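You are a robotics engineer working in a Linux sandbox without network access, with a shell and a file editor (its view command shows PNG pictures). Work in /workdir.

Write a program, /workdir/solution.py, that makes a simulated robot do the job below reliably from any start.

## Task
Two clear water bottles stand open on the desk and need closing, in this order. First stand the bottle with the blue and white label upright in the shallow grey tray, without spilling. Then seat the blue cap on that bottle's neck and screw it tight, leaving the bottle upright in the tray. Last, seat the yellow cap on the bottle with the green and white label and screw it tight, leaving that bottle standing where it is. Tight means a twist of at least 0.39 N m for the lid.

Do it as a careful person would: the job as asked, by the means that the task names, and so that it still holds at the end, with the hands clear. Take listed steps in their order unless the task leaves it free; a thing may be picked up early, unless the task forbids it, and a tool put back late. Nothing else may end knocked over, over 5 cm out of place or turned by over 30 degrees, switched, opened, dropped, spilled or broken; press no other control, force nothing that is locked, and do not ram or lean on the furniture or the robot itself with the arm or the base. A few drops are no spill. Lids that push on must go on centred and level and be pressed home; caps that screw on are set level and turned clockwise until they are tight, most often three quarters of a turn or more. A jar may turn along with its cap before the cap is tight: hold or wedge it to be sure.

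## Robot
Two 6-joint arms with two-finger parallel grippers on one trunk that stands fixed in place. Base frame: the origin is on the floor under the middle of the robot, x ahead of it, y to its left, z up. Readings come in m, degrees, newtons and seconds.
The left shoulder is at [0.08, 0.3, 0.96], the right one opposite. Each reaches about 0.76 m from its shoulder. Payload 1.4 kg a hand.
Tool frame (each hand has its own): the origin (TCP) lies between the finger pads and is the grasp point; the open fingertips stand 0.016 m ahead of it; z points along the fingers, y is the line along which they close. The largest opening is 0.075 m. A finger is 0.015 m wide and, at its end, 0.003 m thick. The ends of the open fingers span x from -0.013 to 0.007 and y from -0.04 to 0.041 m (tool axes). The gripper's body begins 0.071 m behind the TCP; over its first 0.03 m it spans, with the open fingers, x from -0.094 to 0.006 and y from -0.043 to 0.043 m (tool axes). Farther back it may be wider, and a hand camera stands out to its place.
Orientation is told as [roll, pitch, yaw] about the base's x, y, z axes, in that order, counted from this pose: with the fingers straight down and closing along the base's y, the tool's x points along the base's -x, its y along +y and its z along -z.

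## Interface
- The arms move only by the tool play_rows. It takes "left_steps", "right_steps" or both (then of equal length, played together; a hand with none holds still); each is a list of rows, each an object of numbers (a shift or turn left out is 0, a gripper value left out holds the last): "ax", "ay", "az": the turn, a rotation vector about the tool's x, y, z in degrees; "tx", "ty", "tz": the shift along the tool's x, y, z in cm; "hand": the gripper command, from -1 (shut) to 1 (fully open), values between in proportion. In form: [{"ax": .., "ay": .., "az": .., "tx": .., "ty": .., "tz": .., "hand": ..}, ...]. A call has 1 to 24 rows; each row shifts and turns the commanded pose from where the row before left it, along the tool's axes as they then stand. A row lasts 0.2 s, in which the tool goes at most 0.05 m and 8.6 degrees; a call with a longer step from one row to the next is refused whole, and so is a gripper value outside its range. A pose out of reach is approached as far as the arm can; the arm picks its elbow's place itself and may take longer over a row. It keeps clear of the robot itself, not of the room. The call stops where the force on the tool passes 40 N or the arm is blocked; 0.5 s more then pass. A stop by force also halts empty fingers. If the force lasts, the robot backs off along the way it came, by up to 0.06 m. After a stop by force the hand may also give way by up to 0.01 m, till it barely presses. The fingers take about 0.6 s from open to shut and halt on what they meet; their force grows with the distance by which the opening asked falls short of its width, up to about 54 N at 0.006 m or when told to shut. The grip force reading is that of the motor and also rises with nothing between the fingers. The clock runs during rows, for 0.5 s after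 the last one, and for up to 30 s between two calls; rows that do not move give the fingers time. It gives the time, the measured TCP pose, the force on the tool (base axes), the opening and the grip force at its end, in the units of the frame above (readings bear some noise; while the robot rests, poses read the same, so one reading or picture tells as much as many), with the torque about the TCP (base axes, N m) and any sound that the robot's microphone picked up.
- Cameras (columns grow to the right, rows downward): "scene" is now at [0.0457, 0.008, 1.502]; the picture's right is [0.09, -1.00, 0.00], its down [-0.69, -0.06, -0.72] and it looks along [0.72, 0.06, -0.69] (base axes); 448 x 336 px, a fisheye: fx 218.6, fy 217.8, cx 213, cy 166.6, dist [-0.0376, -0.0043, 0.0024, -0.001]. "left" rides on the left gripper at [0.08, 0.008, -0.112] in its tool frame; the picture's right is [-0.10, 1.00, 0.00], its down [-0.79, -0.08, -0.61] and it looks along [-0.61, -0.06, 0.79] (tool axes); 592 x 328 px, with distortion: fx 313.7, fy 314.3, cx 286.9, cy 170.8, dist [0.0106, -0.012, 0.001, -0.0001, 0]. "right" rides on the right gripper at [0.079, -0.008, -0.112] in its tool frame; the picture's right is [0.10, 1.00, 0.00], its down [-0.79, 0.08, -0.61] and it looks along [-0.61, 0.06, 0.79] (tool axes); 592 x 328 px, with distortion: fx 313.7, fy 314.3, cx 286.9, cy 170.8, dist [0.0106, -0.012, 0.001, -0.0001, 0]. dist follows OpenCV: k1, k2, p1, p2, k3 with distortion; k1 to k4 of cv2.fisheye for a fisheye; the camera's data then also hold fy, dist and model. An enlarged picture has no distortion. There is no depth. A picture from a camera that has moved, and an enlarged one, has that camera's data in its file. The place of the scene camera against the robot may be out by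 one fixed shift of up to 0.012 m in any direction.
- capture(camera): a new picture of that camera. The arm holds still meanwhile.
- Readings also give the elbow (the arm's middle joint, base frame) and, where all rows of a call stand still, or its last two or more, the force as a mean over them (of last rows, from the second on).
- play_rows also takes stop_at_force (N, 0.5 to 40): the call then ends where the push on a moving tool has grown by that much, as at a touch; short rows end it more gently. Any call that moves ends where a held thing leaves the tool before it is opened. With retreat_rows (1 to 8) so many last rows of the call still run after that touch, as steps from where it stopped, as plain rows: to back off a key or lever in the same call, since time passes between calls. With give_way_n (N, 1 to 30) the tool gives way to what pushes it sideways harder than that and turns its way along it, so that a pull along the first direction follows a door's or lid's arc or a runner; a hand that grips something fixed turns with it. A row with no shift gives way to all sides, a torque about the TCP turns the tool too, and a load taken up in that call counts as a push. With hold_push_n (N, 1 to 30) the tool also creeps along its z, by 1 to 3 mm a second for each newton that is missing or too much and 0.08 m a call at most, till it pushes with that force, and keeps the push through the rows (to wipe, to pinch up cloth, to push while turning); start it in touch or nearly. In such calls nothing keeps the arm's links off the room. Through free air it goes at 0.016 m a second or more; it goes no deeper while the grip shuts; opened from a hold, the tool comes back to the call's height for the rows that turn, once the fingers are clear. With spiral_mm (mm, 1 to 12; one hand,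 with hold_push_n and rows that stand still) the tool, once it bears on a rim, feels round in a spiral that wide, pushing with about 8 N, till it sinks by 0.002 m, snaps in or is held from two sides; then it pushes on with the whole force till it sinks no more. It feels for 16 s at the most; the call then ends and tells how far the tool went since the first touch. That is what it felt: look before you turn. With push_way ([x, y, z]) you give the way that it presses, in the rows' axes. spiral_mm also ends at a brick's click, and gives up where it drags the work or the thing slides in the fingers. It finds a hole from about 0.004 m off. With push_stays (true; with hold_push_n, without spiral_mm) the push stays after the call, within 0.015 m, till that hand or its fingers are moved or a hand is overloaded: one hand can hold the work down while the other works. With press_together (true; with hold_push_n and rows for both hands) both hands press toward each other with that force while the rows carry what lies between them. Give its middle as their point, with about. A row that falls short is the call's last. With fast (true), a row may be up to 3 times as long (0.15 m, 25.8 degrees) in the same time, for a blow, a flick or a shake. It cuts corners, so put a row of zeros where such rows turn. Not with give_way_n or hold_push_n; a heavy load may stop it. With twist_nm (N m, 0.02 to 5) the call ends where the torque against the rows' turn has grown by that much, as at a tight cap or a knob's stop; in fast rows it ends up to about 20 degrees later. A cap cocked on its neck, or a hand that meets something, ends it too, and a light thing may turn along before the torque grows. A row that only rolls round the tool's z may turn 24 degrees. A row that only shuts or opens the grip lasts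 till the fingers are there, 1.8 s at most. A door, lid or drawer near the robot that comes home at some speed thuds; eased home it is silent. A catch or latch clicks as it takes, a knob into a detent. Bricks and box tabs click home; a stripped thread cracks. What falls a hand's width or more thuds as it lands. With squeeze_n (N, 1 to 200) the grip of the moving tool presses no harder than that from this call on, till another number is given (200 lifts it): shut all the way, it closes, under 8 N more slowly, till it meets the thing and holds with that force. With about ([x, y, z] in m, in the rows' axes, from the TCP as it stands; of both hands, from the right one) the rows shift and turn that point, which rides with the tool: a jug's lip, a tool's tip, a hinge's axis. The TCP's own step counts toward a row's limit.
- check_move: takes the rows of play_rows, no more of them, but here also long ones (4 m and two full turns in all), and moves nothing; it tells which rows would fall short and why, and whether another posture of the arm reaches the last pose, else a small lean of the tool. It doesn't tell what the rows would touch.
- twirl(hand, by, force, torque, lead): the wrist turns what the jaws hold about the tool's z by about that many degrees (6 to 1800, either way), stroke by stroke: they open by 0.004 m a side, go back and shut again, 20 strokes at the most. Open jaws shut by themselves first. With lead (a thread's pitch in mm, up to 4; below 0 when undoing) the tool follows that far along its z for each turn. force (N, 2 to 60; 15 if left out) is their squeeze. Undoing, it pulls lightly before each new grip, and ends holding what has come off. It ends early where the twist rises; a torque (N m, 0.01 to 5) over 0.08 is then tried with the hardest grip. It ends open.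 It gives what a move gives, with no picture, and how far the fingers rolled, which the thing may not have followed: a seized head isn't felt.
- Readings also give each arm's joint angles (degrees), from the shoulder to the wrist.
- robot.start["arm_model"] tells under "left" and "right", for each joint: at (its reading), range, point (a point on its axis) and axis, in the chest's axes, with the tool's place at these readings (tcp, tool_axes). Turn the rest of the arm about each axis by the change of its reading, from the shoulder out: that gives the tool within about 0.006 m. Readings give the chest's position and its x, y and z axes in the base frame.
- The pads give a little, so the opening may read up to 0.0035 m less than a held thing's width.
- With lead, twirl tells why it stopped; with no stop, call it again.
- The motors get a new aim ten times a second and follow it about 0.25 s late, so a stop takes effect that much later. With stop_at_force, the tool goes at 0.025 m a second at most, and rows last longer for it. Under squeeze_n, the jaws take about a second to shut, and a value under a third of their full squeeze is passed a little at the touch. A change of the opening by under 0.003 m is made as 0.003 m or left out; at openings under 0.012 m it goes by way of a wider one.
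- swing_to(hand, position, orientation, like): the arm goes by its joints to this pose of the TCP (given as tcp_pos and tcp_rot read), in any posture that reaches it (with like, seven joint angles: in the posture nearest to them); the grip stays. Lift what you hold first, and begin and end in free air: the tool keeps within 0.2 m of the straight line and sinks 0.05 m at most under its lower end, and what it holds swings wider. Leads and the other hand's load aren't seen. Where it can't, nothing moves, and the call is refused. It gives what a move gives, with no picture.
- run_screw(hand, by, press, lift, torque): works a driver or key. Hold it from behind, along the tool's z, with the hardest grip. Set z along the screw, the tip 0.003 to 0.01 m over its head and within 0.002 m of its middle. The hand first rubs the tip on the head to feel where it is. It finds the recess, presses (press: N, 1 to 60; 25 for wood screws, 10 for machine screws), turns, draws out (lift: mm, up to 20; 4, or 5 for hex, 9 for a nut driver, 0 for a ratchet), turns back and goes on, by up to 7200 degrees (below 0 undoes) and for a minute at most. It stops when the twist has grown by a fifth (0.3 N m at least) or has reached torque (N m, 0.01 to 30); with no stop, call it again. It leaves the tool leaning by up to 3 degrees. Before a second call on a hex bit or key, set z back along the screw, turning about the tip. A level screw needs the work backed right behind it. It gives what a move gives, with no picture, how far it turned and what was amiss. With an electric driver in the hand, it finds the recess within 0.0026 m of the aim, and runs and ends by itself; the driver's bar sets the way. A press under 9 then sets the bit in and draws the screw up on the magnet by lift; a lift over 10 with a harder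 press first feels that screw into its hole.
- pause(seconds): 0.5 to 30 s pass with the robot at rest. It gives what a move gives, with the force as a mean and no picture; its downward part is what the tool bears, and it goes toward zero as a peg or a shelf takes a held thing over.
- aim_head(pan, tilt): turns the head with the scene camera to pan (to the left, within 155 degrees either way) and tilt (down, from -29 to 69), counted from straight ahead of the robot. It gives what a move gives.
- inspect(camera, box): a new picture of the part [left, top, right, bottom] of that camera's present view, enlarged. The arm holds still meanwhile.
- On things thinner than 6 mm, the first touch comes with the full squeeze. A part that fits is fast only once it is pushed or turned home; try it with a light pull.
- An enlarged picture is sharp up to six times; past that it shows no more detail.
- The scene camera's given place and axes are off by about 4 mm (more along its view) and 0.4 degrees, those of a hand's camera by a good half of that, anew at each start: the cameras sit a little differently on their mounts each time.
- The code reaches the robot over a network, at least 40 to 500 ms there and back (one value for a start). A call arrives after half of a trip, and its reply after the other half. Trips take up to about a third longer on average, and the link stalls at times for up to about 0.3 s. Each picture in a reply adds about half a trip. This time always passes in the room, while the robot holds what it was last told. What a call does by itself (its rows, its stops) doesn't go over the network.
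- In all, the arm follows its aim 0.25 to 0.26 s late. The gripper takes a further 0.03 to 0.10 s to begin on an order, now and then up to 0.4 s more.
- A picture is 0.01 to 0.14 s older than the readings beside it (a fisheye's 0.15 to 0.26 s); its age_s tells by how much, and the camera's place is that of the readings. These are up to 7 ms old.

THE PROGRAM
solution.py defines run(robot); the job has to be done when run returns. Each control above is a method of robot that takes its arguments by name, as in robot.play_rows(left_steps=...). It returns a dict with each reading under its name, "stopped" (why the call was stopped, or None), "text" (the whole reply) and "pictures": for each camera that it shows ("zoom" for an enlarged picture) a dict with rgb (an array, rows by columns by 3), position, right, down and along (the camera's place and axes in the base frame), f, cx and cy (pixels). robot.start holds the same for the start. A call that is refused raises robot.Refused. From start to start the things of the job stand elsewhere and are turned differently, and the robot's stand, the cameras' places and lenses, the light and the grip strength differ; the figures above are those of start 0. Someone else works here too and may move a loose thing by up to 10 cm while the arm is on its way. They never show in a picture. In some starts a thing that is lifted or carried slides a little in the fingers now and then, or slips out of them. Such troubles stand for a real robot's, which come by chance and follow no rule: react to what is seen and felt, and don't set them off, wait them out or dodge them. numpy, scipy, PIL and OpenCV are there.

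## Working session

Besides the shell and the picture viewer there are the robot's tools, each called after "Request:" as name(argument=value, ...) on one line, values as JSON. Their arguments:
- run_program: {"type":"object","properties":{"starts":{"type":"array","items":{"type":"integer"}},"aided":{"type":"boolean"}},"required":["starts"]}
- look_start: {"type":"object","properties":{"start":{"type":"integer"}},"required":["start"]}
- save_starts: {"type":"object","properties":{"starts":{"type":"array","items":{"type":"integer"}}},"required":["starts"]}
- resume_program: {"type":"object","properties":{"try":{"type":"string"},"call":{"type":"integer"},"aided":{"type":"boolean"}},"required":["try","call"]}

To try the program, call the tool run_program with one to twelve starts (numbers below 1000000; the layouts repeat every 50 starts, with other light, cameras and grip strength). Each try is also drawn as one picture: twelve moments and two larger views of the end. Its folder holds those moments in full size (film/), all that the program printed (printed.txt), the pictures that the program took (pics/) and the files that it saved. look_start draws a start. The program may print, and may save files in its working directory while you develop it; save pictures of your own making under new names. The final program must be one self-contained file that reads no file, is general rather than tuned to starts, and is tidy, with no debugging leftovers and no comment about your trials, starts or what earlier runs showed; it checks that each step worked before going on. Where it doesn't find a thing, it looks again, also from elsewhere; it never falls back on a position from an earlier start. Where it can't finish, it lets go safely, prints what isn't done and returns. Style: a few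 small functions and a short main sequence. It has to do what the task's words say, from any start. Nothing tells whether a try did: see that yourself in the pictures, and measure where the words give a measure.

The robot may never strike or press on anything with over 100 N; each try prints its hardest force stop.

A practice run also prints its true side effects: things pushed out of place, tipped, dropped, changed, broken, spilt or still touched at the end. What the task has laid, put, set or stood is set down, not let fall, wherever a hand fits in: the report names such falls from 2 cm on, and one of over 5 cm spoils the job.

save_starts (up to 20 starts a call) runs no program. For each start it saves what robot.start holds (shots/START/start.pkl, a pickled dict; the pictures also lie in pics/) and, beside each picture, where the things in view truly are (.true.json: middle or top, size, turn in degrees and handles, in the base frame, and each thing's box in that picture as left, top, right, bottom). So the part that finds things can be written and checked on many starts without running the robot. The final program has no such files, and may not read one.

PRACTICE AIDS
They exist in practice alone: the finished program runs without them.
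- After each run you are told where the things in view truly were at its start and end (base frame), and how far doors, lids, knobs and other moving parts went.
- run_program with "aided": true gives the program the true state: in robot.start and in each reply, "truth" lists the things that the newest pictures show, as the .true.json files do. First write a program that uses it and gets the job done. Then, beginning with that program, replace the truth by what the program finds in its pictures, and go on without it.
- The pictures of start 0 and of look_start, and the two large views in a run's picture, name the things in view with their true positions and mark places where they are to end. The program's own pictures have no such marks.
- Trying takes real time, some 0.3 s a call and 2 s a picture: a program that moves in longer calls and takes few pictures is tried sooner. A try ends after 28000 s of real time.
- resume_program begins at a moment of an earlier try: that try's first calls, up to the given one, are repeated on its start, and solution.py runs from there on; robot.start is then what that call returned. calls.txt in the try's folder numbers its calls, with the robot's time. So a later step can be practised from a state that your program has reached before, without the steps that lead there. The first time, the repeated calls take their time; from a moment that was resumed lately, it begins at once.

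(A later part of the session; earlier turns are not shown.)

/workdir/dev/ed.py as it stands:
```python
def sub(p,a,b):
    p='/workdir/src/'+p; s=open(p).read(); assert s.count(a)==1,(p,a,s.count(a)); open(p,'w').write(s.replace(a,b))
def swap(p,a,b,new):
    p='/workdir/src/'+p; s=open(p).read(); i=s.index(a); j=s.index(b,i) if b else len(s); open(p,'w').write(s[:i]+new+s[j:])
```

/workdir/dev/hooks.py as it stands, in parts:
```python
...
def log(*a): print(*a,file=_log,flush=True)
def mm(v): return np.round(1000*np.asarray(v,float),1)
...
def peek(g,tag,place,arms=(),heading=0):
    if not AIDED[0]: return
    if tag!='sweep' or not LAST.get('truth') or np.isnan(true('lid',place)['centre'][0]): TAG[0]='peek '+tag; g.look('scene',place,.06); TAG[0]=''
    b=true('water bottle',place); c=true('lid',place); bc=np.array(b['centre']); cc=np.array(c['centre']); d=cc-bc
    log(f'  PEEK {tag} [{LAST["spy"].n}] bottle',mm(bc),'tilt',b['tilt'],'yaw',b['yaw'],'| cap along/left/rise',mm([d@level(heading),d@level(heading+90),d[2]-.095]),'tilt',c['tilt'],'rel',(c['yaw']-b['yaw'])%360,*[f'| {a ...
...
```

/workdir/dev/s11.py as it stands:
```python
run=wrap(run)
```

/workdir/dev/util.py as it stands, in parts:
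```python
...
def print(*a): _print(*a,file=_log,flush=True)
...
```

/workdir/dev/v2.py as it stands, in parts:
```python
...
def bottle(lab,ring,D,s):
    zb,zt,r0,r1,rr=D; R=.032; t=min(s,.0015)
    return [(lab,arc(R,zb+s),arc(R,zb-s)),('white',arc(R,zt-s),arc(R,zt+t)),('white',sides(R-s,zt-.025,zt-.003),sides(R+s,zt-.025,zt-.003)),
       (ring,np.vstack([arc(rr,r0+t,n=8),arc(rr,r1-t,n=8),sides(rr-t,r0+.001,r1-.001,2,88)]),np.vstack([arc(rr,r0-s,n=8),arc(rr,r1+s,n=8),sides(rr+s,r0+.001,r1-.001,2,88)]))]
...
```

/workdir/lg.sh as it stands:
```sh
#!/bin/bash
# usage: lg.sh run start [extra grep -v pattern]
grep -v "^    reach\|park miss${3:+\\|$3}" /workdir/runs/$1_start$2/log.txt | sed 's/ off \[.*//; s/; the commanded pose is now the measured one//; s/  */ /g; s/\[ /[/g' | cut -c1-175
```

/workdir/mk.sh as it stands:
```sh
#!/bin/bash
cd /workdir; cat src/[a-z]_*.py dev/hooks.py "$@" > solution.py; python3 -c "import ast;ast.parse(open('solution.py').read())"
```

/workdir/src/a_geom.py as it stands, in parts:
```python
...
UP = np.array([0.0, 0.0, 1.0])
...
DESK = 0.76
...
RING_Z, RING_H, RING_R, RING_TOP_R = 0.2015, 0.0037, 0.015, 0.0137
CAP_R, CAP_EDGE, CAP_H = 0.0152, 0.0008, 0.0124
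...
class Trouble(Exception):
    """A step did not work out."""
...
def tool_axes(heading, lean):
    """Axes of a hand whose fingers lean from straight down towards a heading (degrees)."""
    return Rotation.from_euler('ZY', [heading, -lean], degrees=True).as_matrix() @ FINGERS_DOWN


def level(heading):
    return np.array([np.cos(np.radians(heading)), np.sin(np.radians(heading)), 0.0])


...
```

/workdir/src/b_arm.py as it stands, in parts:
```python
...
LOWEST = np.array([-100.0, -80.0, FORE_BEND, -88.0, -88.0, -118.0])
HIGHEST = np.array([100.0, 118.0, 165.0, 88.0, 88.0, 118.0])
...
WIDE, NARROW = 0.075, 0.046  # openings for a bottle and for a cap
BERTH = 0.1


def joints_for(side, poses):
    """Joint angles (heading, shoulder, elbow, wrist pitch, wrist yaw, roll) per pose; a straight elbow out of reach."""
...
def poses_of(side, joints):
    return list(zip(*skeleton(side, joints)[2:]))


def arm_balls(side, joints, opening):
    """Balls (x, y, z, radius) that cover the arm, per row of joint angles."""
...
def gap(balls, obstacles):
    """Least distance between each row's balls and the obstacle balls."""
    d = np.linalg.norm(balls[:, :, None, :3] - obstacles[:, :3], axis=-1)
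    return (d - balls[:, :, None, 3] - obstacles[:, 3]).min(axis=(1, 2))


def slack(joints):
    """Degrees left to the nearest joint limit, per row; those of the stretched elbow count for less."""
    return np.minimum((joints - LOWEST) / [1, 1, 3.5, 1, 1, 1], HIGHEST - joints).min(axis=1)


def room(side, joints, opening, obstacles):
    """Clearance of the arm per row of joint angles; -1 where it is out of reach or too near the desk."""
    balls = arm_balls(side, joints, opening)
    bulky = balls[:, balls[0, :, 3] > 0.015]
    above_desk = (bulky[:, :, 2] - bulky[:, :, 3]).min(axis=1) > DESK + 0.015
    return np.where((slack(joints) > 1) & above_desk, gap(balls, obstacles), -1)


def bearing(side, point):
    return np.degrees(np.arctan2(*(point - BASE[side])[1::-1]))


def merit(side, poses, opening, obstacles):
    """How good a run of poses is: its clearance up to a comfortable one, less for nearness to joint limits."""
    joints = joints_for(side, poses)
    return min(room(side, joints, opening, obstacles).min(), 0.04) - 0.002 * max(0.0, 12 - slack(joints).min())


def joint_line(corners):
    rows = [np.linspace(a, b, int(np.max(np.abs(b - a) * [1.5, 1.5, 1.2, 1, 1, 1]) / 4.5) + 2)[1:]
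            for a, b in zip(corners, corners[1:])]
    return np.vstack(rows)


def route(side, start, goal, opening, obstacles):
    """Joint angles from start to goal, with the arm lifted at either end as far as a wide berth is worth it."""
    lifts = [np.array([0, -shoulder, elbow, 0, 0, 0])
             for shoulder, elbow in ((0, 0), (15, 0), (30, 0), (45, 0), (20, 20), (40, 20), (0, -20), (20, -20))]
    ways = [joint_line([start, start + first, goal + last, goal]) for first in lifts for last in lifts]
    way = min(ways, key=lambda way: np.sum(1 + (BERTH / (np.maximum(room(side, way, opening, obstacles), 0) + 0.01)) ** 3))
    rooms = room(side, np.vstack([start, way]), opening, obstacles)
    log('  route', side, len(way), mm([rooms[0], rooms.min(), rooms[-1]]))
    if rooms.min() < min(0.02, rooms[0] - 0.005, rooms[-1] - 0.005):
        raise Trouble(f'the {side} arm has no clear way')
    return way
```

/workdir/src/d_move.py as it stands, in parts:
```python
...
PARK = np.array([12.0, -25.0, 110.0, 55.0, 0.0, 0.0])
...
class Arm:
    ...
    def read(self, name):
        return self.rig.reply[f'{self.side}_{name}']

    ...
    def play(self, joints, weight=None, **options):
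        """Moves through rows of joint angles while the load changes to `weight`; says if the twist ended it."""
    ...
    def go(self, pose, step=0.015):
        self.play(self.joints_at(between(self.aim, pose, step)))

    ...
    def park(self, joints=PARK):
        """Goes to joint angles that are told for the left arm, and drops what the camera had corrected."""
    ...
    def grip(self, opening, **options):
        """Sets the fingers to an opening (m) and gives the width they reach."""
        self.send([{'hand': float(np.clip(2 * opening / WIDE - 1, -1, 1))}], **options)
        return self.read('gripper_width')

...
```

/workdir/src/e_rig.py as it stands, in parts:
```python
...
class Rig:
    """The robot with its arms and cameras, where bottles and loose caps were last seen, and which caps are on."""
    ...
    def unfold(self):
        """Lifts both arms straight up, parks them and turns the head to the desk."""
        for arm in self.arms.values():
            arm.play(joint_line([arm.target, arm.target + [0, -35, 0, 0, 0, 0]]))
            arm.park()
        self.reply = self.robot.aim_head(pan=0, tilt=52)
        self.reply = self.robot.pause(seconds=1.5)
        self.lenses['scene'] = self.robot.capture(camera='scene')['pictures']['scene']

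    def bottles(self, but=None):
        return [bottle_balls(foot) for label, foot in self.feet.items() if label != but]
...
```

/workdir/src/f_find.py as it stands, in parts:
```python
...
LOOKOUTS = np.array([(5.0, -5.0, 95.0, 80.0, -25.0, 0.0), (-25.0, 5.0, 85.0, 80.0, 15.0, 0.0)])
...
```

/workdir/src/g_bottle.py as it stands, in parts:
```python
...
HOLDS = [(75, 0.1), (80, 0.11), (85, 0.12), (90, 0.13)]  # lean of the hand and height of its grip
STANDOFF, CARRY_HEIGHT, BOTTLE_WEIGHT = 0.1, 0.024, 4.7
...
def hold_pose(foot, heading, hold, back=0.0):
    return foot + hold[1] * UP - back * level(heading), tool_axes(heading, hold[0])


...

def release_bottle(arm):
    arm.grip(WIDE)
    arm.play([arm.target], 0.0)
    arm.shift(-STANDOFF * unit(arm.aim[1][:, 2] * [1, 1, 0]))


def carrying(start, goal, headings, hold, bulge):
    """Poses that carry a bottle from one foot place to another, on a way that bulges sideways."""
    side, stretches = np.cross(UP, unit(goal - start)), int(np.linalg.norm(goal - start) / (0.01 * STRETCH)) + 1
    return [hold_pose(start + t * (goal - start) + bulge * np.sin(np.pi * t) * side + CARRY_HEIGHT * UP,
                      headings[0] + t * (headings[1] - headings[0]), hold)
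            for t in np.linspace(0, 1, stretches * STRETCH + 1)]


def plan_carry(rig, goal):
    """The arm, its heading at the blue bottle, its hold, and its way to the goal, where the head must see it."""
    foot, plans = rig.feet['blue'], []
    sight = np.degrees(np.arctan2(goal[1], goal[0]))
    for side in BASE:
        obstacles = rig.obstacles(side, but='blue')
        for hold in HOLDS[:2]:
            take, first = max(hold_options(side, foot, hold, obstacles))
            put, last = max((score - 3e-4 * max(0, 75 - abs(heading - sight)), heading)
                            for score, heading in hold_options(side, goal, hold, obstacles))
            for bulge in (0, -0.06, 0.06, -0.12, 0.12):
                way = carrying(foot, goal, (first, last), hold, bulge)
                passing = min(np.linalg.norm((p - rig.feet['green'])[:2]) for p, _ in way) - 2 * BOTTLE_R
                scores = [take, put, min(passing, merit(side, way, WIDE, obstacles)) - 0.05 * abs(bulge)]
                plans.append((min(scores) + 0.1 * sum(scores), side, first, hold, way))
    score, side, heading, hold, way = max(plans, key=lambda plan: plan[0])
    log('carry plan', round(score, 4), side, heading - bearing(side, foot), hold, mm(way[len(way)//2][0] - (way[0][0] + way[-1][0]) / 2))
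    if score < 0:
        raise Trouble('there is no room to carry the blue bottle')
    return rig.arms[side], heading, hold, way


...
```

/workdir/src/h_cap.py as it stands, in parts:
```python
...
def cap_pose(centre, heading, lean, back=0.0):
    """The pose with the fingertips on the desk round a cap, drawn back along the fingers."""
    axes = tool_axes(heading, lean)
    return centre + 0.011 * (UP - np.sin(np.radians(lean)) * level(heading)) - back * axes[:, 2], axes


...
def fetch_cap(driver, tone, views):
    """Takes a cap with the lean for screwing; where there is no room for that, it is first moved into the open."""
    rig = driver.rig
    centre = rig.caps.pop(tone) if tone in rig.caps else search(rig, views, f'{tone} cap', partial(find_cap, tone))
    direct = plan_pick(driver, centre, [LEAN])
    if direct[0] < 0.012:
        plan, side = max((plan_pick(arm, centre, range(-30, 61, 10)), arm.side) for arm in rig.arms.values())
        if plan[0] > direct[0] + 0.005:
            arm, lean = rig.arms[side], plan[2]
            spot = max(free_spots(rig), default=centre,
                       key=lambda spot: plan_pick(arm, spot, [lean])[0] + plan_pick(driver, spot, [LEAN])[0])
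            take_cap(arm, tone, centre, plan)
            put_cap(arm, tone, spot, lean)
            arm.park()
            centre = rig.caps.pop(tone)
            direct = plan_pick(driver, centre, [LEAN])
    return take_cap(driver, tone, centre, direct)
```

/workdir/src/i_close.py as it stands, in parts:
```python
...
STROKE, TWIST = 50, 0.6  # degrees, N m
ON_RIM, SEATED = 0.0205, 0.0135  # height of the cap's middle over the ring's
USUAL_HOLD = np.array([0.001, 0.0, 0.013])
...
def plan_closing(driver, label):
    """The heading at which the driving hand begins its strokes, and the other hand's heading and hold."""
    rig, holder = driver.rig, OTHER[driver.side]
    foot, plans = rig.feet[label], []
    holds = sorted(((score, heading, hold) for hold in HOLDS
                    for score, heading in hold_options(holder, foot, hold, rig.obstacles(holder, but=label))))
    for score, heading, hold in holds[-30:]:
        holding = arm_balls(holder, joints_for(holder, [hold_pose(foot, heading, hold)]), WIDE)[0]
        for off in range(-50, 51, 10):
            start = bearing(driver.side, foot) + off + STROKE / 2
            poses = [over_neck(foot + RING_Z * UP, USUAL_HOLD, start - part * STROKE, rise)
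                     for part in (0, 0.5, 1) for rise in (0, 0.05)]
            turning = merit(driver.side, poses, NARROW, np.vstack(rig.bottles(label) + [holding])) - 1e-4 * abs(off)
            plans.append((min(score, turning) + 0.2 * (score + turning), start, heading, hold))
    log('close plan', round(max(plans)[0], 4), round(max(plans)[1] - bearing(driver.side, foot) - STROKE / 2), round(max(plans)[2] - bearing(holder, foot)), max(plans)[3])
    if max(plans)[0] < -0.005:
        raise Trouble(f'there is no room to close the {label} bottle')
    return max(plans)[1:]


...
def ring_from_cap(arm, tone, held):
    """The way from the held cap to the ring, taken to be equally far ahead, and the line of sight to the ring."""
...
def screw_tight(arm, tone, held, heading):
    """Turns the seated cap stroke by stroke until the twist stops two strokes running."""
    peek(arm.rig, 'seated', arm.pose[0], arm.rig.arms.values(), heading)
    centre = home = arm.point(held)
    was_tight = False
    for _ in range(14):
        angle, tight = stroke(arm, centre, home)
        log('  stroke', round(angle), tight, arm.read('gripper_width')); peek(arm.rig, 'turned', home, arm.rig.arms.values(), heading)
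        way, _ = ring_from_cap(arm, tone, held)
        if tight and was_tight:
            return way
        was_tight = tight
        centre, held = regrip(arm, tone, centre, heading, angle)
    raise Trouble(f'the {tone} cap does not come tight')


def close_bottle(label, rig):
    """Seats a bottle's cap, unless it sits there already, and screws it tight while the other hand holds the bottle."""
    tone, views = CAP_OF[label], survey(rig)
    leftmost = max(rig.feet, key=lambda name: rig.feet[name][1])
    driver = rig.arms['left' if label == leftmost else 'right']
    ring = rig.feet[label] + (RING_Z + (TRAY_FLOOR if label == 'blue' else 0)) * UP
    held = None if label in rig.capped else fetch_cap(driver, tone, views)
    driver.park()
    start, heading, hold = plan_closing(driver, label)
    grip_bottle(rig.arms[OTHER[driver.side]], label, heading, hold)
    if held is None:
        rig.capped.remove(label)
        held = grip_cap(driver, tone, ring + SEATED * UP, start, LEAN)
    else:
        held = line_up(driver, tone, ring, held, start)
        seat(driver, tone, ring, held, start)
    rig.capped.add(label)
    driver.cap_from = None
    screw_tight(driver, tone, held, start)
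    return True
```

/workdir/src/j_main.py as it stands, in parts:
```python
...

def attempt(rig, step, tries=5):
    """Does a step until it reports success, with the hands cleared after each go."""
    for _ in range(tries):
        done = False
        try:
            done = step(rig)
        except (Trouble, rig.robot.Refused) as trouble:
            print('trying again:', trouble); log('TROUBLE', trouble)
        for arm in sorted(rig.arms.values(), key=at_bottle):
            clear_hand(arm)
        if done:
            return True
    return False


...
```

```bash
cd /workdir && ls runs | tail -8 && ls runs/026_start7 && ./lg.sh 026 7 | tail -110
```

```text
025_start1
025_start18
025_start5
025_start7
026_start18
026_start4
026_start5
026_start7
calls.txt
film
film.png
log.pkl
log.txt
pics
printed.txt
solution.py
 gap [116] left/down [-1.3 19.5] cap [-0.2 0.1 -0.2] [-1.7 -0.7] [0.81 0.63 0.56] [0.75 0.72 0.61] z 980.6 miss [-1.3 -0.9 -8.5]
 PEEK sweep [116] bottle [439. -111. 871.] tilt 1 yaw 59.0 | cap along/left/rise [0.6 -0.8 18. ] tilt 3 rel 166.0
 landed 974.0 [-0.8 0. -7.4]
 gap [128] left/down [-0.2 13.7] cap [-0.2 0. -0.3] [0.3 1.9] [0.8 0.58 0.51] [0.76 0.73 0.56] z 973.8 miss [-2. -1.1 -10.1]
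 PEEK sweep [128] bottle [440. -109. 870.] tilt 0 yaw 59.0 | cap along/left/rise [-0.1 -1.4 12. ] tilt 0 rel 167.0
 PEEK seated [130] bottle [441. -109. 870.] tilt 0 yaw 59.0 | cap along/left/rise [-0.8 -0.6 12. ] tilt 0 rel 167.0 | l miss [-1.9 -0.2 -0.5] | r miss [-0.3 0.5 -6.1]
 stroke 49 False 0.0301
 PEEK turned [132] bottle [441. -109. 871.] tilt 1 yaw 59.0 | cap along/left/rise [-0.1 -1.4 11. ] tilt 1 rel 118.0 | l miss [-2.1 -0.2 -0.6] | r miss [-1.2 5.5 -10.6]
 gap [133] left/down [0.6 13.1] cap [-0.1 -0.3 -0.2] [0.4 2.9] [0.88 0.43 0.62] [0.79 0.77 0.61] z 976.6 miss [-1.2 5.5 -10.6]
 see cap [136] [0.9 -1.7 0.3] [1.4 1.5] [0.81 0.68 0.68] tool [0.4 -1.2 9.3]
 stroke 49 False 0.0301
 PEEK turned [140] bottle [440. -109. 871.] tilt 2 yaw 59.0 | cap along/left/rise [-1.1 -3.4 10. ] tilt 2 rel 68.0 | l miss [-1.8 0.3 -0.9] | r miss [-1.9 6.6 -5.1]
 gap [141] left/down [0.4 12.5] cap [-0.1 -0.1 -0.4] [1.2 2.4] [0.88 0.44 0.62] [0.79 0.77 0.63] z 976.9 miss [-1.9 6.6 -5.1]
 see cap [144] [0.6 -1.3 -0.5] [1. 1.3] [0.8 0.74 0.63] tool [2.1 -1.2 10.5]
 stroke 50 False 0.0301
 PEEK turned [149] bottle [440. -110. 871.] tilt 2 yaw 58.0 | cap along/left/rise [-1.1 -3.4 10. ] tilt 3 rel 19.0 | l miss [-1.7 0.8 -0.8] | r miss [-1.1 7.8 -5.2]
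 gap [150] left/down [0.2 12. ] cap [-0.3 0.3 -0.7] [0.6 2.5] [0.87 0.45 0.51] [0.78 0.78 0.62] z 976.1 miss [-1.1 7.8 -5.2]
 see cap [153] [-1. -1.8 -0.6] [1.3 1.1] [0.8 0.74 0.68] tool [2.7 -0.5 10.1]
 stroke 49 False 0.0304
 PEEK turned [158] bottle [440. -110. 871.] tilt 2 yaw 58.0 | cap along/left/rise [-1.1 -3.4 9. ] tilt 2 rel 330.0 | l miss [-1.7 0.7 -0.7] | r miss [0.7 8.7 -4.9]
 gap [159] left/down [0.4 11.1] cap [-0.2 0.8 -0.3] [1.7 1.9] [0.87 0.44 0.55] [0.78 0.77 0.66] z 976.0 miss [0.7 8.7 -4.9]
 see cap [162] [0.1 1.4 -0.5] [1.1 0.7] [0.79 0.72 0.61] tool [-1.7 0.5 11.2]
 stroke 49 False 0.0304
 PEEK turned [166] bottle [440. -110. 871.] tilt 2 yaw 58.0 | cap along/left/rise [-2.5 -3.3 9. ] tilt 2 rel 281.0 | l miss [-1.5 1. -0.8] | r miss [1.4 8.4 -3.4]
 gap [167] left/down [0.4 10.7] cap [0.2 0.5 0.5] [1.1 0.8] [0.87 0.47 0.53] [0.79 0.77 0.63] z 974.4 miss [1.4 8.4 -3.4]
 see cap [170] [-0.4 -1.2 -0.2] [1.8 1. ] [0.81 0.71 0.67] tool [0.1 -0.9 9.6]
 [173] play_rows stopped in row 9 (right hand): the torque grew by the amount asked
 stroke 26 True 0.0304
 PEEK turned [174] bottle [439. -111. 871.] tilt 1 yaw 56.0 | cap along/left/rise [-0.1 -1.4 8. ] tilt 1 rel 257.0 | l miss [0. -0. 0.] | r miss [-0. 0. -0.]
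 gap [175] left/down [0.2 10.6] cap [-0.1 0.2 -0.1] [1. 1.6] [0.85 0.41 0.47] [0.8 0.78 0.63] z 972.6 miss [-0. 0. -0.]
 see cap [178] [-1.9 1.8 -1.1] [1.1 0.9] [0.8 0.7 0.69] tool [-0.2 2. 10.3]
 [183] play_rows stopped in row 3 (right hand): the torque grew by the amount asked
 stroke 2 True 0.0304
 PEEK turned [184] bottle [438. -112. 871.] tilt 0 yaw 55.0 | cap along/left/rise [-0.6 0.8 8. ] tilt 0 rel 256.0 | l miss [0. -0. -0.] | r miss [0. 0. 0.]
 gap [185] left/down [0.1 10.5] cap [0. 0.2 0.5] [-0. 2.3] [0.8 0.6 0.52] [0.75 0.73 0.6 ] z 970.9 miss [0. 0. 0.]
 route right 20 [31.7 31.7 222.4]
 [192] play_rows left hand out of reach, approached as far as the arm can: row 7 (row 7: joint 4 at its end (1 is at the shoulder); short by 0.015 m and 1.0 degrees)
 route left 45 [-1000. -1000. 126.7]
 find blue [446.2 -111.8 849.5] [0.9 -0.7] [0.29 0.51 0.28 0.76 0.65]
 find green [461.6 329.9 849.5] [0.4 -0.2] [0.37 0.44 0.22 0.56 0.3 ]
 find cap yellow [538.1 285.4 766.2] [0.57 0.67 0.59]
pick plan left 0.0174 -95 -20
 route left 29 [137.6 39.9 39.9]
 see cap [205] [-1.7 -8.3 7.4] [-2.8 -7.8] [0.5 0.72 0.6 ] tool [-6.4 3.6 62. ]
 see cap [207] [0.9 -0.8 0.7] [0.9 -4. ] [0.7 0.8 0.72] tool [-1.8 1.6 35.3]
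 touch [-1.8 0.3 -2.2]
 see cap [211] [0.6 3.7 -0.9] [-4. -2.5] [0.69 0.8 0.74] tool [3.3 -1.8 13. ]
 route left 8 [44.8 -1000. -1000. ]
 put [-0.6 -3.8 -1.2]
 [225] play_rows left hand out of reach, approached as far as the arm can: row 5 (row 5: joint 4 at its end (1 is at the shoulder); short by 0.004 m and 0.0 degrees)
 route left 39 [-1000. -1000. 131.2]
pick plan left 0.04 0 35
 route left 21 [137.5 69. 69. ]
 see cap [232] [-5. -5. 2.6] [-1.6 -2.2] [0.66 0.68 0.47] tool [1.7 -2.9 68.1]
 see cap [234] [-0.2 -2.5 0.3] [-0.4 -0.7] [0.69 0.69 0.55] tool [0.8 -3.3 36.9]
 touch [-0.1 0.3 -0.9]
 see cap [238] [-0.1 -0.4 0.2] [0.4 -0.2] [0.68 0.51 0.5 ] tool [-0. -0.2 10.6]
 route left 21 [80.4 80.4 133.3]
close plan 0.0422 0 5 (90, 0.13)
 route right 41 [228.4 54.2 59.8]
 see bottle [247] [7.6 -5.2 -16. ] [-0.6 4.3] [0.43 0.56 0.78 0.13 0.15] tool [8.2 -11.2 102.2]
 see bottle [250] [-0.1 2. 0.6] [0.9 0.4] [0.37 0.57 0.74 0.12 0.06] tool [10.5 0.6 59.8]
 width 0.0595 miss [0.6 -0.6 -2. ]
 route left 16 [108.2 44.4 44.4]
 see ring [255] [-9.2 -0.2 -1.7] [3.7 -6.3] [0.68 0.63 0.66] tool [13.9 -45.4 65.3]
 see ring [257] [4. -0.2 0.7] [-0.2 -4. ] [0.74 0.71 0.71] tool [17.9 -2.8 41.5]
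 see cap [258] [-1.6 3. -0.4] [-0.2 2.7] [0.83 0.66 0.58] tool [0.1 3.2 11. ]
 landed 981.5 [-3.5 -1.1 -5.4]
 gap [265] left/down [0.3 26.7] cap [0. 0.1 0.2] [-2.1 0.9] [0.81 0.66 0.53] [0.74 0.65 0.37] z 981.6 miss [-3.3 -1.6 -8.4]
 PEEK sweep [265] bottle [458. 325. 867.] tilt 0 yaw -20.0 | cap along/left/rise [10.7 -1.4 18. ] tilt 2 rel 345.0
 landed 982.1 [-3.9 0.5 -6.5]
 gap [277] left/down [-4.1 20.8] cap [0.1 0.2 0.6] [-2.6 0.9] [0.83 0.65 0.54] [0.76 0.68 0.68] z 981.8 miss [-7.1 0.1 -9. ]
 PEEK sweep [277] bottle [457. 325. 867.] tilt 0 yaw -20.0 | cap along/left/rise [3.4 -4.2 18. ] tilt 2 rel 345.0
 landed 981.7 [-3.7 0.7 -5.5]
 gap [285] left/down [0.5 11.8] cap [0. 0.1 0.2] [-0.8 0.6] [0.79 0.66 0.53] [0.73 0.67 0.39] z 975.7 miss [-4.6 -0.5 -2.4]
 PEEK sweep [285] bottle [457. 325. 867.] tilt 1 yaw -19.0 | cap along/left/rise [0.5 0.9 11. ] tilt 1 rel 344.0
 PEEK seated [287] bottle [457. 324. 867.] tilt 1 yaw -19.0 | cap along/left/rise [1. 1.7 11. ] tilt 1 rel 344.0 | l miss [-0.6 1.2 -5.4] | r miss [0.8 -0.8 -1.7]
 stroke 49 False 0.0304
 PEEK turned [289] bottle [457. 325. 867.] tilt 1 yaw -19.0 | cap along/left/rise [0.5 0.9 11. ] tilt 1 rel 295.0 | l miss [-3.6 -1.5 -4.8] | r miss [0.9 -0.8 -1.7]
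 gap [290] left/down [0. 12.6] cap [-0.1 -0.3 -0. ] [0.7 0.1] [0.82 0.48 0.43] [0.78 0.74 0.5 ] z 972.6 miss [-3.6 -1.5 -4.8]
 see cap [293] [1.5 0.3 -0.7] [-1. -1.1] [0.8 0.69 0.57] tool [-2.9 0.8 9.8]
 stroke 49 False 0.0304
 PEEK turned [301] bottle [456. 326. 867.] tilt 1 yaw -19.0 | cap along/left/rise [-1.3 1.8 10. ] tilt 1 rel 246.0 | l miss [-0. -1.7 1. ] | r miss [1.6 -1.8 -2. ]
 gap [302] left/down [-0. 12.3] cap [1. 2.7 -0.3] [-1.3 -0.6] [0.8 0.46 0.4 ] [0.78 0.74 0.57] z 972.4 miss [-0. -1.7 1. ]
 see cap [305] [-1.7 0.1 -0.2] [-0.6 -2.4] [0.81 0.67 0.57] tool [0.4 1.6 8.5]
 stroke 49 False 0.0304
 PEEK turned [311] bottle [456. 326. 867.] tilt 1 yaw -19.0 | cap along/left/rise [-1.7 1. 10. ] tilt 1 rel 196.0 | l miss [-0.3 -1.3 0. ] | r miss [1.6 -1.8 -1.9]
 gap [312] left/down [-0.2 11.7] cap [0.9 2.5 -0.3] [-1.1 -1.3] [0.77 0.47 0.37] [0.78 0.75 0.63] z 971.8 miss [-0.3 -1.3 0. ]
 see cap [315] [-0.2 0.7 -0.9] [-2. -2.4] [0.77 0.67 0.54] tool [0.4 0.1 9.3]
 stroke 49 False 0.0304
 PEEK turned [320] bottle [454. 327. 867.] tilt 1 yaw -18.0 | cap along/left/rise [-2.1 2.3 9. ] tilt 2 rel 145.0 | l miss [-0.1 -1.9 1.6] | r miss [2.5 -2.5 -1.9]
 gap [321] left/down [-0.1 11.3] cap [1. 2.3 -0. ] [-2.8 -0.6] [0.78 0.47 0.48] [0.8 0.74 0.53] z 970.6 miss [-0.1 -1.9 1.6]
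 see cap [324] [-1.7 -0.5 -0.1] [-1.6 -1.2] [0.78 0.67 0.57] tool [-0.1 0.5 8.9]
 stroke 49 False 0.0304
 PEEK turned [328] bottle [454. 327. 867.] tilt 1 yaw -18.0 | cap along/left/rise [-1.3 1.8 9. ] tilt 1 rel 96.0 | l miss [0.6 -2.3 1. ] | r miss [2.3 -2.5 -2. ]
 gap [329] left/down [-0.2 10.8] cap [1. 2.4 0. ] [-1. -0.8] [0.77 0.48 0.43] [0.77 0.72 0.62] z 970.7 miss [0.6 -2.3 1. ]
 see cap [332] [-0.6 0.9 -0.5] [-1.4 -1. ] [0.72 0.68 0.6 ] tool [-0.5 2.1 10.4]
 [336] play_rows stopped in row 5 (left hand): the torque grew by the amount asked
 stroke 13 True 0.0304
 PEEK turned [337] bottle [454. 327. 867.] tilt 1 yaw -19.0 | cap along/left/rise [-1.3 1.8 8. ] tilt 1 rel 83.0 | l miss [-0. 0. -0.] | r miss [-0. -0. -0.]
 gap [338] left/down [0.1 10.2] cap [-0.7 3.1 0.1] [-0.7 -1. ] [0.7 0.57 0.46] [0.72 0.67 0.53] z 972.2 miss [-0. 0. -0.]
 see cap [341] [-0.4 1.8 -0.7] [-2.2 -2. ] [0.72 0.66 0.59] tool [-0.3 0.3 9.3]
 [347] play_rows stopped in row 3 (left hand): the torque grew by the amount asked
 stroke 2 True 0.0304
 PEEK turned [348] bottle [453. 328. 867.] tilt 2 yaw -19.0 | cap along/left/rise [-1.6 3.2 9. ] tilt 1 rel 81.0 | l miss [-0. 0. -0.] | r miss [0. -0. -0.]
 gap [349] left/down [0.1 10.2] cap [-1.3 2.8 -0.3] [-2.2 -1.1] [0.7 0.62 0.37] [0.73 0.62 0.48] z 972.4 miss [-0. 0. -0.]
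 route left 16 [33.4 33.4 101.1]
 route right 42 [57.2 56.5 235.1]
 PEEK end [360] bottle [455. 326. 866.] tilt 0 yaw -19.0 | cap along/left/rise [0. 0. 9.] tilt 0 rel 81.0
end clock 552.4 calls 360
```

```bash
cd /workdir && cat lay.py; ls shots | head -60 | tr '\n' ' '; ls dev
```

```text
import json,pickle,glob,numpy as np
for s in range(30):
    T={}
    seen=[]
    for c in ['scene','left','right']:
        for t in json.load(open(f'shots/{s}/pics/000_{c}.true.json'))['things']:
            if 'centre' in t:
                k=(t['name'],tuple(t['centre']))
                if k not in seen:
                    seen.append(k); T.setdefault(t['name'],[]).append(t)
    d=pickle.load(open(f'shots/{s}/start.pkl','rb'))
    print(s,d['head pan, tilt'],d['chest position'], d['left_tcp_pos'],d['pictures']['scene']['rgb'].shape,d['pictures']['left']['rgb'].shape)
    for n in T:
        if n in('water bottle','lid','grey battery tray') or s<1 or n not in ('green practice board','steel board holder','soldering iron','soldering iron rest','top desk drawer'):
            for t in T[n]: print('    ',n,t['centre'],t.get('size'),t.get('yaw'),t.get('foot_top_z'))
0 1 10 11 12 13 14 15 16 17 18 19 2 20 21 22 23 24 25 26 27 28 29 3 4 5 6 7 8 9 base.py
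camx.py
chk_cam.py
e1.py
e2.py
e3.py
e4.py
e5.py
e6.py
ed.py
embed.py
hooks.py
kin.py
layouts.py
mont.py
p1.py
p2.py
p3.py
p4.py
p5.py
p6.py
pick.py
s1.py
s10.py
s11.py
s2.py
s3.py
s4.py
s5.py
s6.py
s7.py
s8.py
s9.py
show.py
state.py
survey.py
t1.py
t2.py
t3.py
util.py
v0.py
v1.py
v10.py
v11.py
v12.py
v13.py
v14.py
v15.py
v16.py
v17.py
v18.py
v19.py
v2.py
v20.py
v21.py
v22.py
v3.py
v4.py
v5.py
v6.py
v7.py
v8.py
v9.py
```

View /workdir/runs/026_start7/film.png

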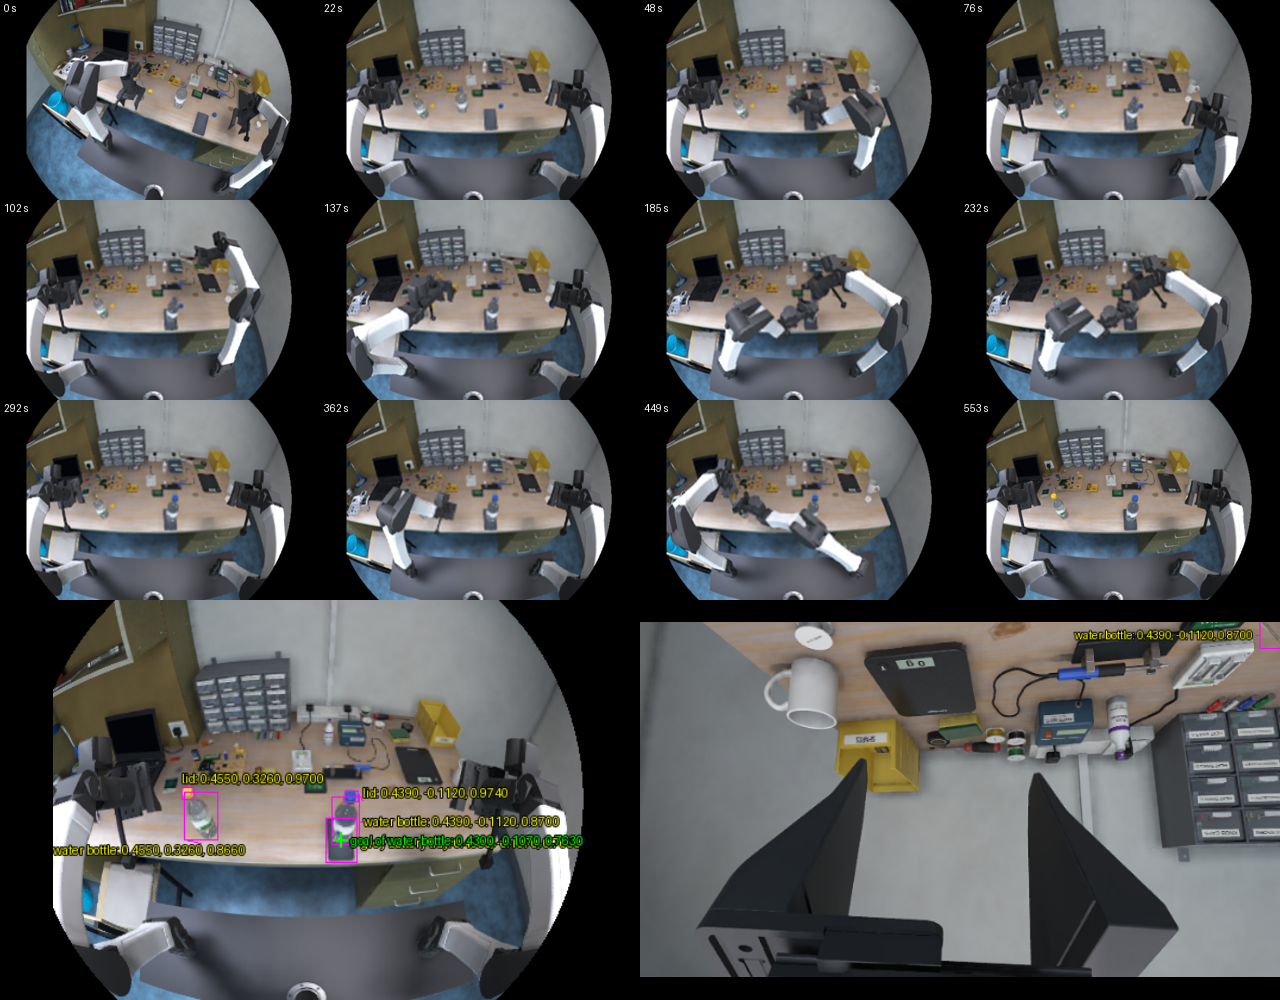

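```bash
cd /workdir && cat runs/026_start7/printed.txt; cat dev/layouts.py | head -50; for s in 18 5 7 4; do echo == $s; ./lg.sh 026 $s | grep -- "route.*-1000\|TROUBLE\|out of reach\|plan\|end clock"; done
```

```text
all done
import json
LAY={}
for s in range(30):
    b=[];tray=None
    for c in ['scene','left','right']:
        for t in json.load(open(f'/workdir/shots/{s}/pics/000_{c}.true.json'))['things']:
            if t['name']=='water bottle' and t['centre'][:2] not in b: b.append(t['centre'][:2])
            if t['name']=='grey battery tray' and 'top' in t: tray=t['top'][:2]
    b.sort(key=lambda p:p[1])
    LAY[s]=dict(blue=b[0],green=b[1],tray=tray,bcap=[tray[0]+.1,tray[1]-.08],ycap=[tray[0]+.1,tray[1]+.39])
== 18
carry plan 0.0476 right 0.0 (75, 0.1) [0. -0. 0.]
pick plan right 0.0252 90 35
 [90] play_rows right hand out of reach, approached as far as the arm can: row 8 (row 8: joint 4 at its end (1 is at the shoulder); short by 0.008 m and 0.0 degrees)
 route right 34 [-1000. -1000. 208.]
close plan 0.0436 0 -5 (90, 0.13)
 route left 49 [-1000. -1000. 188.5]
pick plan left 0.0375 -25 35
close plan 0.0437 0 5 (90, 0.13)
end clock 450.0 calls 316
== 5
carry plan 0.0224 right 60.0 (75, 0.1) [0. -0. 0.]
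pick plan right 0.0223 90 35
close plan 0.0425 0 10 (90, 0.13)
pick plan left 0.04 0 35
close plan 0.0401 0 -10 (85, 0.12)
 [357] play_rows right hand out of reach, approached as far as the arm can: row 7 (row 7: joint 4 at its end (1 is at the shoulder); short by 0.008 m and 1.0 degrees)
 route right 50 [-1000. -1000. 179.5]
 [359] play_rows right hand out of reach, approached as far as the arm can: row 9 (row 9: the arm can't take that pose from this posture; short by 0.02 m and 1.0 degrees)
end clock 525.6 calls 362
== 7
carry plan 0.0481 right 0.0 (75, 0.1) [0. 0. 0.]
pick plan right 0.0268 85 35
close plan 0.0432 0 0 (90, 0.13)
 [192] play_rows left hand out of reach, approached as far as the arm can: row 7 (row 7: joint 4 at its end (1 is at the shoulder); short by 0.015 m and 1.0 degrees)
 route left 45 [-1000. -1000. 126.7]
pick plan left 0.0174 -95 -20
 route left 8 [44.8 -1000. -1000. ]
 [225] play_rows left hand out of reach, approached as far as the arm can: row 5 (row 5: joint 4 at its end (1 is at the shoulder); short by 0.004 m and 0.0 degrees)
 route left 39 [-1000. -1000. 131.2]
pick plan left 0.04 0 35
close plan 0.0422 0 5 (90, 0.13)
end clock 552.4 calls 360
== 4
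carry plan 0.0475 right 0.0 (75, 0.1) [0. 0. 0.]
 route right 28 [-1000. -1000. 251.4]
pick plan right 0.023 35 35
close plan 0.0428 0 0 (90, 0.13)
 [221] play_rows left hand out of reach, approached as far as the arm can: row 7 (row 7: joint 4 at its end (1 is at the shoulder); short by 0.016 m and 1.0 degrees)
 route left 45 [-1000. -1000. 152.7]
pick plan left 0.0142 -105 -30
pick plan left 0.04 0 35
close plan 0.0341 -10 0 (90, 0.13)
end clock 585.0 calls 385
```

```bash
cd /workdir && cp -r src src_old4 && cat > /tmp/t.py <<'E'
import sys,re
src=''.join(open(f'/workdir/src/{n}').read() for n in ['a_geom.py','b_arm.py','c_see.py','d_move.py','e_rig.py','f_find.py','g_bottle.py','h_cap.py','i_close.py'])
exec(src)
def low(side,pose,op):
    b=arm_balls(side,joints_for(side,[pose]),op); b=b[:,b[0,:,3]>0.015]; return round(1000*((b[:,:,2]-b[:,:,3]).min()-DESK),1)
c=np.array([.5,.2,DESK+CAP_H/2])
for lean in range(-30,61,10): print(lean,[low('left',cap_pose(c,bearing('left',c)+o,lean),NARROW) for o in (0,45,90,120)])
f=np.array([.5,.2,DESK])
for h in HOLDS: print(h,[low('left',hold_pose(f,bearing('left',f)+o,h),WIDE) for o in (0,30,60)])
print(poses_of('left',PARK)[0][0],[poses_of('left',l)[0][0] for l in LOOKOUTS])
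E
python3 /tmp/t.py
```

```text
-30 [np.float64(16.3), np.float64(16.3), np.float64(16.8), np.float64(16.8)]
-20 [np.float64(25.0), np.float64(26.4), np.float64(27.2), np.float64(27.2)]
-10 [np.float64(36.4), np.float64(36.7), np.float64(36.7), np.float64(36.7)]
0 [np.float64(43.2), np.float64(43.2), np.float64(43.2), np.float64(43.2)]
10 [np.float64(45.0), np.float64(45.0), np.float64(45.0), np.float64(45.0)]
20 [np.float64(45.5), np.float64(45.5), np.float64(45.5), np.float64(45.5)]
30 [np.float64(44.6), np.float64(44.6), np.float64(44.6), np.float64(44.6)]
40 [np.float64(33.2), np.float64(33.2), np.float64(33.2), np.float64(33.2)]
50 [np.float64(7.7), np.float64(7.7), np.float64(7.7), np.float64(7.0)]
60 [np.float64(-18.1), np.float64(-18.1), np.float64(-18.1), np.float64(-16.9)]
(75, 0.1) [np.float64(27.0), np.float64(27.0), np.float64(27.0)]
(80, 0.11) [np.float64(25.2), np.float64(25.2), np.float64(25.2)]
(85, 0.12) [np.float64(23.8), np.float64(23.8), np.float64(23.8)]
(90, 0.13) [np.float64(23.0), np.float64(23.0), np.float64(23.0)]
[0.32322359 0.3559499  1.06837936] [array([0.30402597, 0.25050266, 1.05390512]), array([0.33795157, 0.21808012, 1.04410016])]
```

```bash
cd /workdir && cat > /tmp/e.py <<'E'
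exec(open('/workdir/dev/ed.py').read())
swap('b_arm.py','def room(','def bearing(','''def room(side, joints, opening, obstacles):
    """Clearance of the arm per row of joint angles; it shrinks fast where the bulky parts come near the desk."""
    balls = arm_balls(side, joints, opening)
    bulky = balls[:, balls[0, :, 3] > 0.015]
    height = (bulky[:, :, 2] - bulky[:, :, 3]).min(axis=1) - DESK
    return np.minimum(gap(balls, obstacles), 10 * (height - 0.012))


''')
sub('b_arm.py','''    return min(room(side, joints, opening, obstacles).min(), 0.04) - 0.002 * max(0.0, 12 - slack(joints).min())
''','''    spare = slack(joints).min()
    return min(room(side, joints, opening, obstacles).min(), 0.04) - 0.002 * max(0.0, 12 - spare) - (spare < 1)
''')
swap('b_arm.py','def route(',None,'''def route(side, start, goal, opening, obstacles):
    """Joint angles from start to goal, with the arm lifted at either end as far as a wide berth is worth it."""
    def cost(way):
        return np.sum(1 + (BERTH / (np.maximum(room(side, way, opening, obstacles), 0) + 0.01)) ** 3)

    way = min((joint_line(np.clip([start, start + first, goal + last, goal], LOWEST, HIGHEST))
               for first in LIFTS for last in LIFTS), key=cost)
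    rooms = room(side, np.vstack([start, way]), opening, obstacles)
    log('  route', side, len(way), mm([rooms[0], rooms.min(), rooms[-1]]))
    if rooms.min() < min(0.02, rooms[0] - 0.005, rooms[-1] - 0.005):
        raise Trouble(f'the {side} arm has no clear way')
    return way
''')
sub('b_arm.py','''BERTH = 0.1
''','''BERTH = 0.1  # nearer to an obstacle than this, a way is worth a detour
LIFTS = np.array([(0, -shoulder, elbow, 0, 0, 0) for shoulder, elbow in
                  ((0, 0), (15, 0), (30, 0), (45, 0), (20, 20), (40, 20), (0, -20), (20, -20))])
''')
swap('g_bottle.py','def release_bottle(','def carrying(','''def release_bottle(arm):
    """Opens the hand and draws it back from the bottle."""
    arm.grip(WIDE)
    arm.play([arm.target], 0.0)
    p, axes = arm.aim
    heading = np.degrees(np.arctan2(axes[1, 2], axes[0, 2]))
    arm.go((p - STANDOFF * level(heading), tool_axes(heading, HOLDS[0][0])))


''')
sub('h_cap.py','''    if score < 0:
''','''    if score < TIGHTEST:
''')
sub('i_close.py','max(plans)[0] < -0.005','max(plans)[0] < TIGHTEST')
sub('g_bottle.py','''    if score < 0:
''','''    if score < TIGHTEST:
''')
sub('b_arm.py','''BERTH = 0.1 ''','''TIGHTEST = -0.005  # the least merit that will do, since the balls are a little larger than what they cover
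BERTH = 0.1 ''')
swap('j_main.py','def attempt(',None,'''def attempt(rig, action, tries):
    """Does an action until it reports success, and says whether it did."""
    for _ in range(tries):
        try:
            if action():
                return True
        except (Trouble, rig.robot.Refused) as trouble:
            print('trouble:', trouble); log('TROUBLE', trouble)
    return False


def with_clear_hands(rig, step):
    """Does a step and, however it goes, clears both hands after it."""
    try:
        return step(rig)
    finally:
        for arm in sorted(rig.arms.values(), key=at_bottle):
            attempt(rig, partial(clear_hand, arm), 3)


def run(robot):
    rig = Rig(robot)
    steps = [('get a clear view of the desk', Rig.unfold),
             ('stand the blue bottle in the tray', stand_in_tray),
             ('close the blue bottle', partial(close_bottle, 'blue')),
             ('close the green bottle', partial(close_bottle, 'green'))]
    while steps and attempt(rig, partial(with_clear_hands, rig, steps[0][1]), 7):
        steps.pop(0)
    print('not done: ' + '; '.join(name for name, _ in steps) if steps else 'all done'); peek(rig, 'end', rig.feet.get('green', UP) + RING_Z * UP)
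''')
sub('j_main.py','''    arm.park()
''','''    arm.park()
    return True
''')
sub('e_rig.py','''        self.lenses['scene'] = self.robot.capture(camera='scene')['pictures']['scene']
''','''        self.lenses['scene'] = self.robot.capture(camera='scene')['pictures']['scene']
        return True
''')
E
python3 /tmp/e.py && ./mk.sh dev/s11.py && grep -n "def unfold" -A10 src/e_rig.py
```

```text
18:    def unfold(self):
19-        """Lifts both arms straight up, parks them and turns the head to the desk."""
20-        for arm in self.arms.values():
21-            arm.play(joint_line([arm.target, arm.target + [0, -35, 0, 0, 0, 0]]))
22-            arm.park()
23-        self.reply = self.robot.aim_head(pan=0, tilt=52)
24-        self.reply = self.robot.pause(seconds=1.5)
25-        self.lenses['scene'] = self.robot.capture(camera='scene')['pictures']['scene']
26-        return True
27-
28-    def bottles(self, but=None):
```

```bash
cd /workdir && cat > /tmp/e.py <<'E'
exec(open('/workdir/dev/ed.py').read())
sub('i_close.py','''        way, _ = ring_from_cap(arm, tone, held)
        if tight and was_tight:
            return way
''','''        if tight and was_tight:
            return -ring_from_cap(arm, tone, held)[0][2] < SHUT
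''')
sub('i_close.py','''    screw_tight(driver, tone, held, start)
    return True
''','''    return screw_tight(driver, tone, held, start)
''')
sub('i_close.py','ON_RIM, SEATED = 0.0205, 0.0135 ','ON_RIM, SEATED, SHUT = 0.0205, 0.0135, 0.012 ')
E
python3 /tmp/e.py && ./mk.sh dev/s11.py
```

```text
(no output)
```

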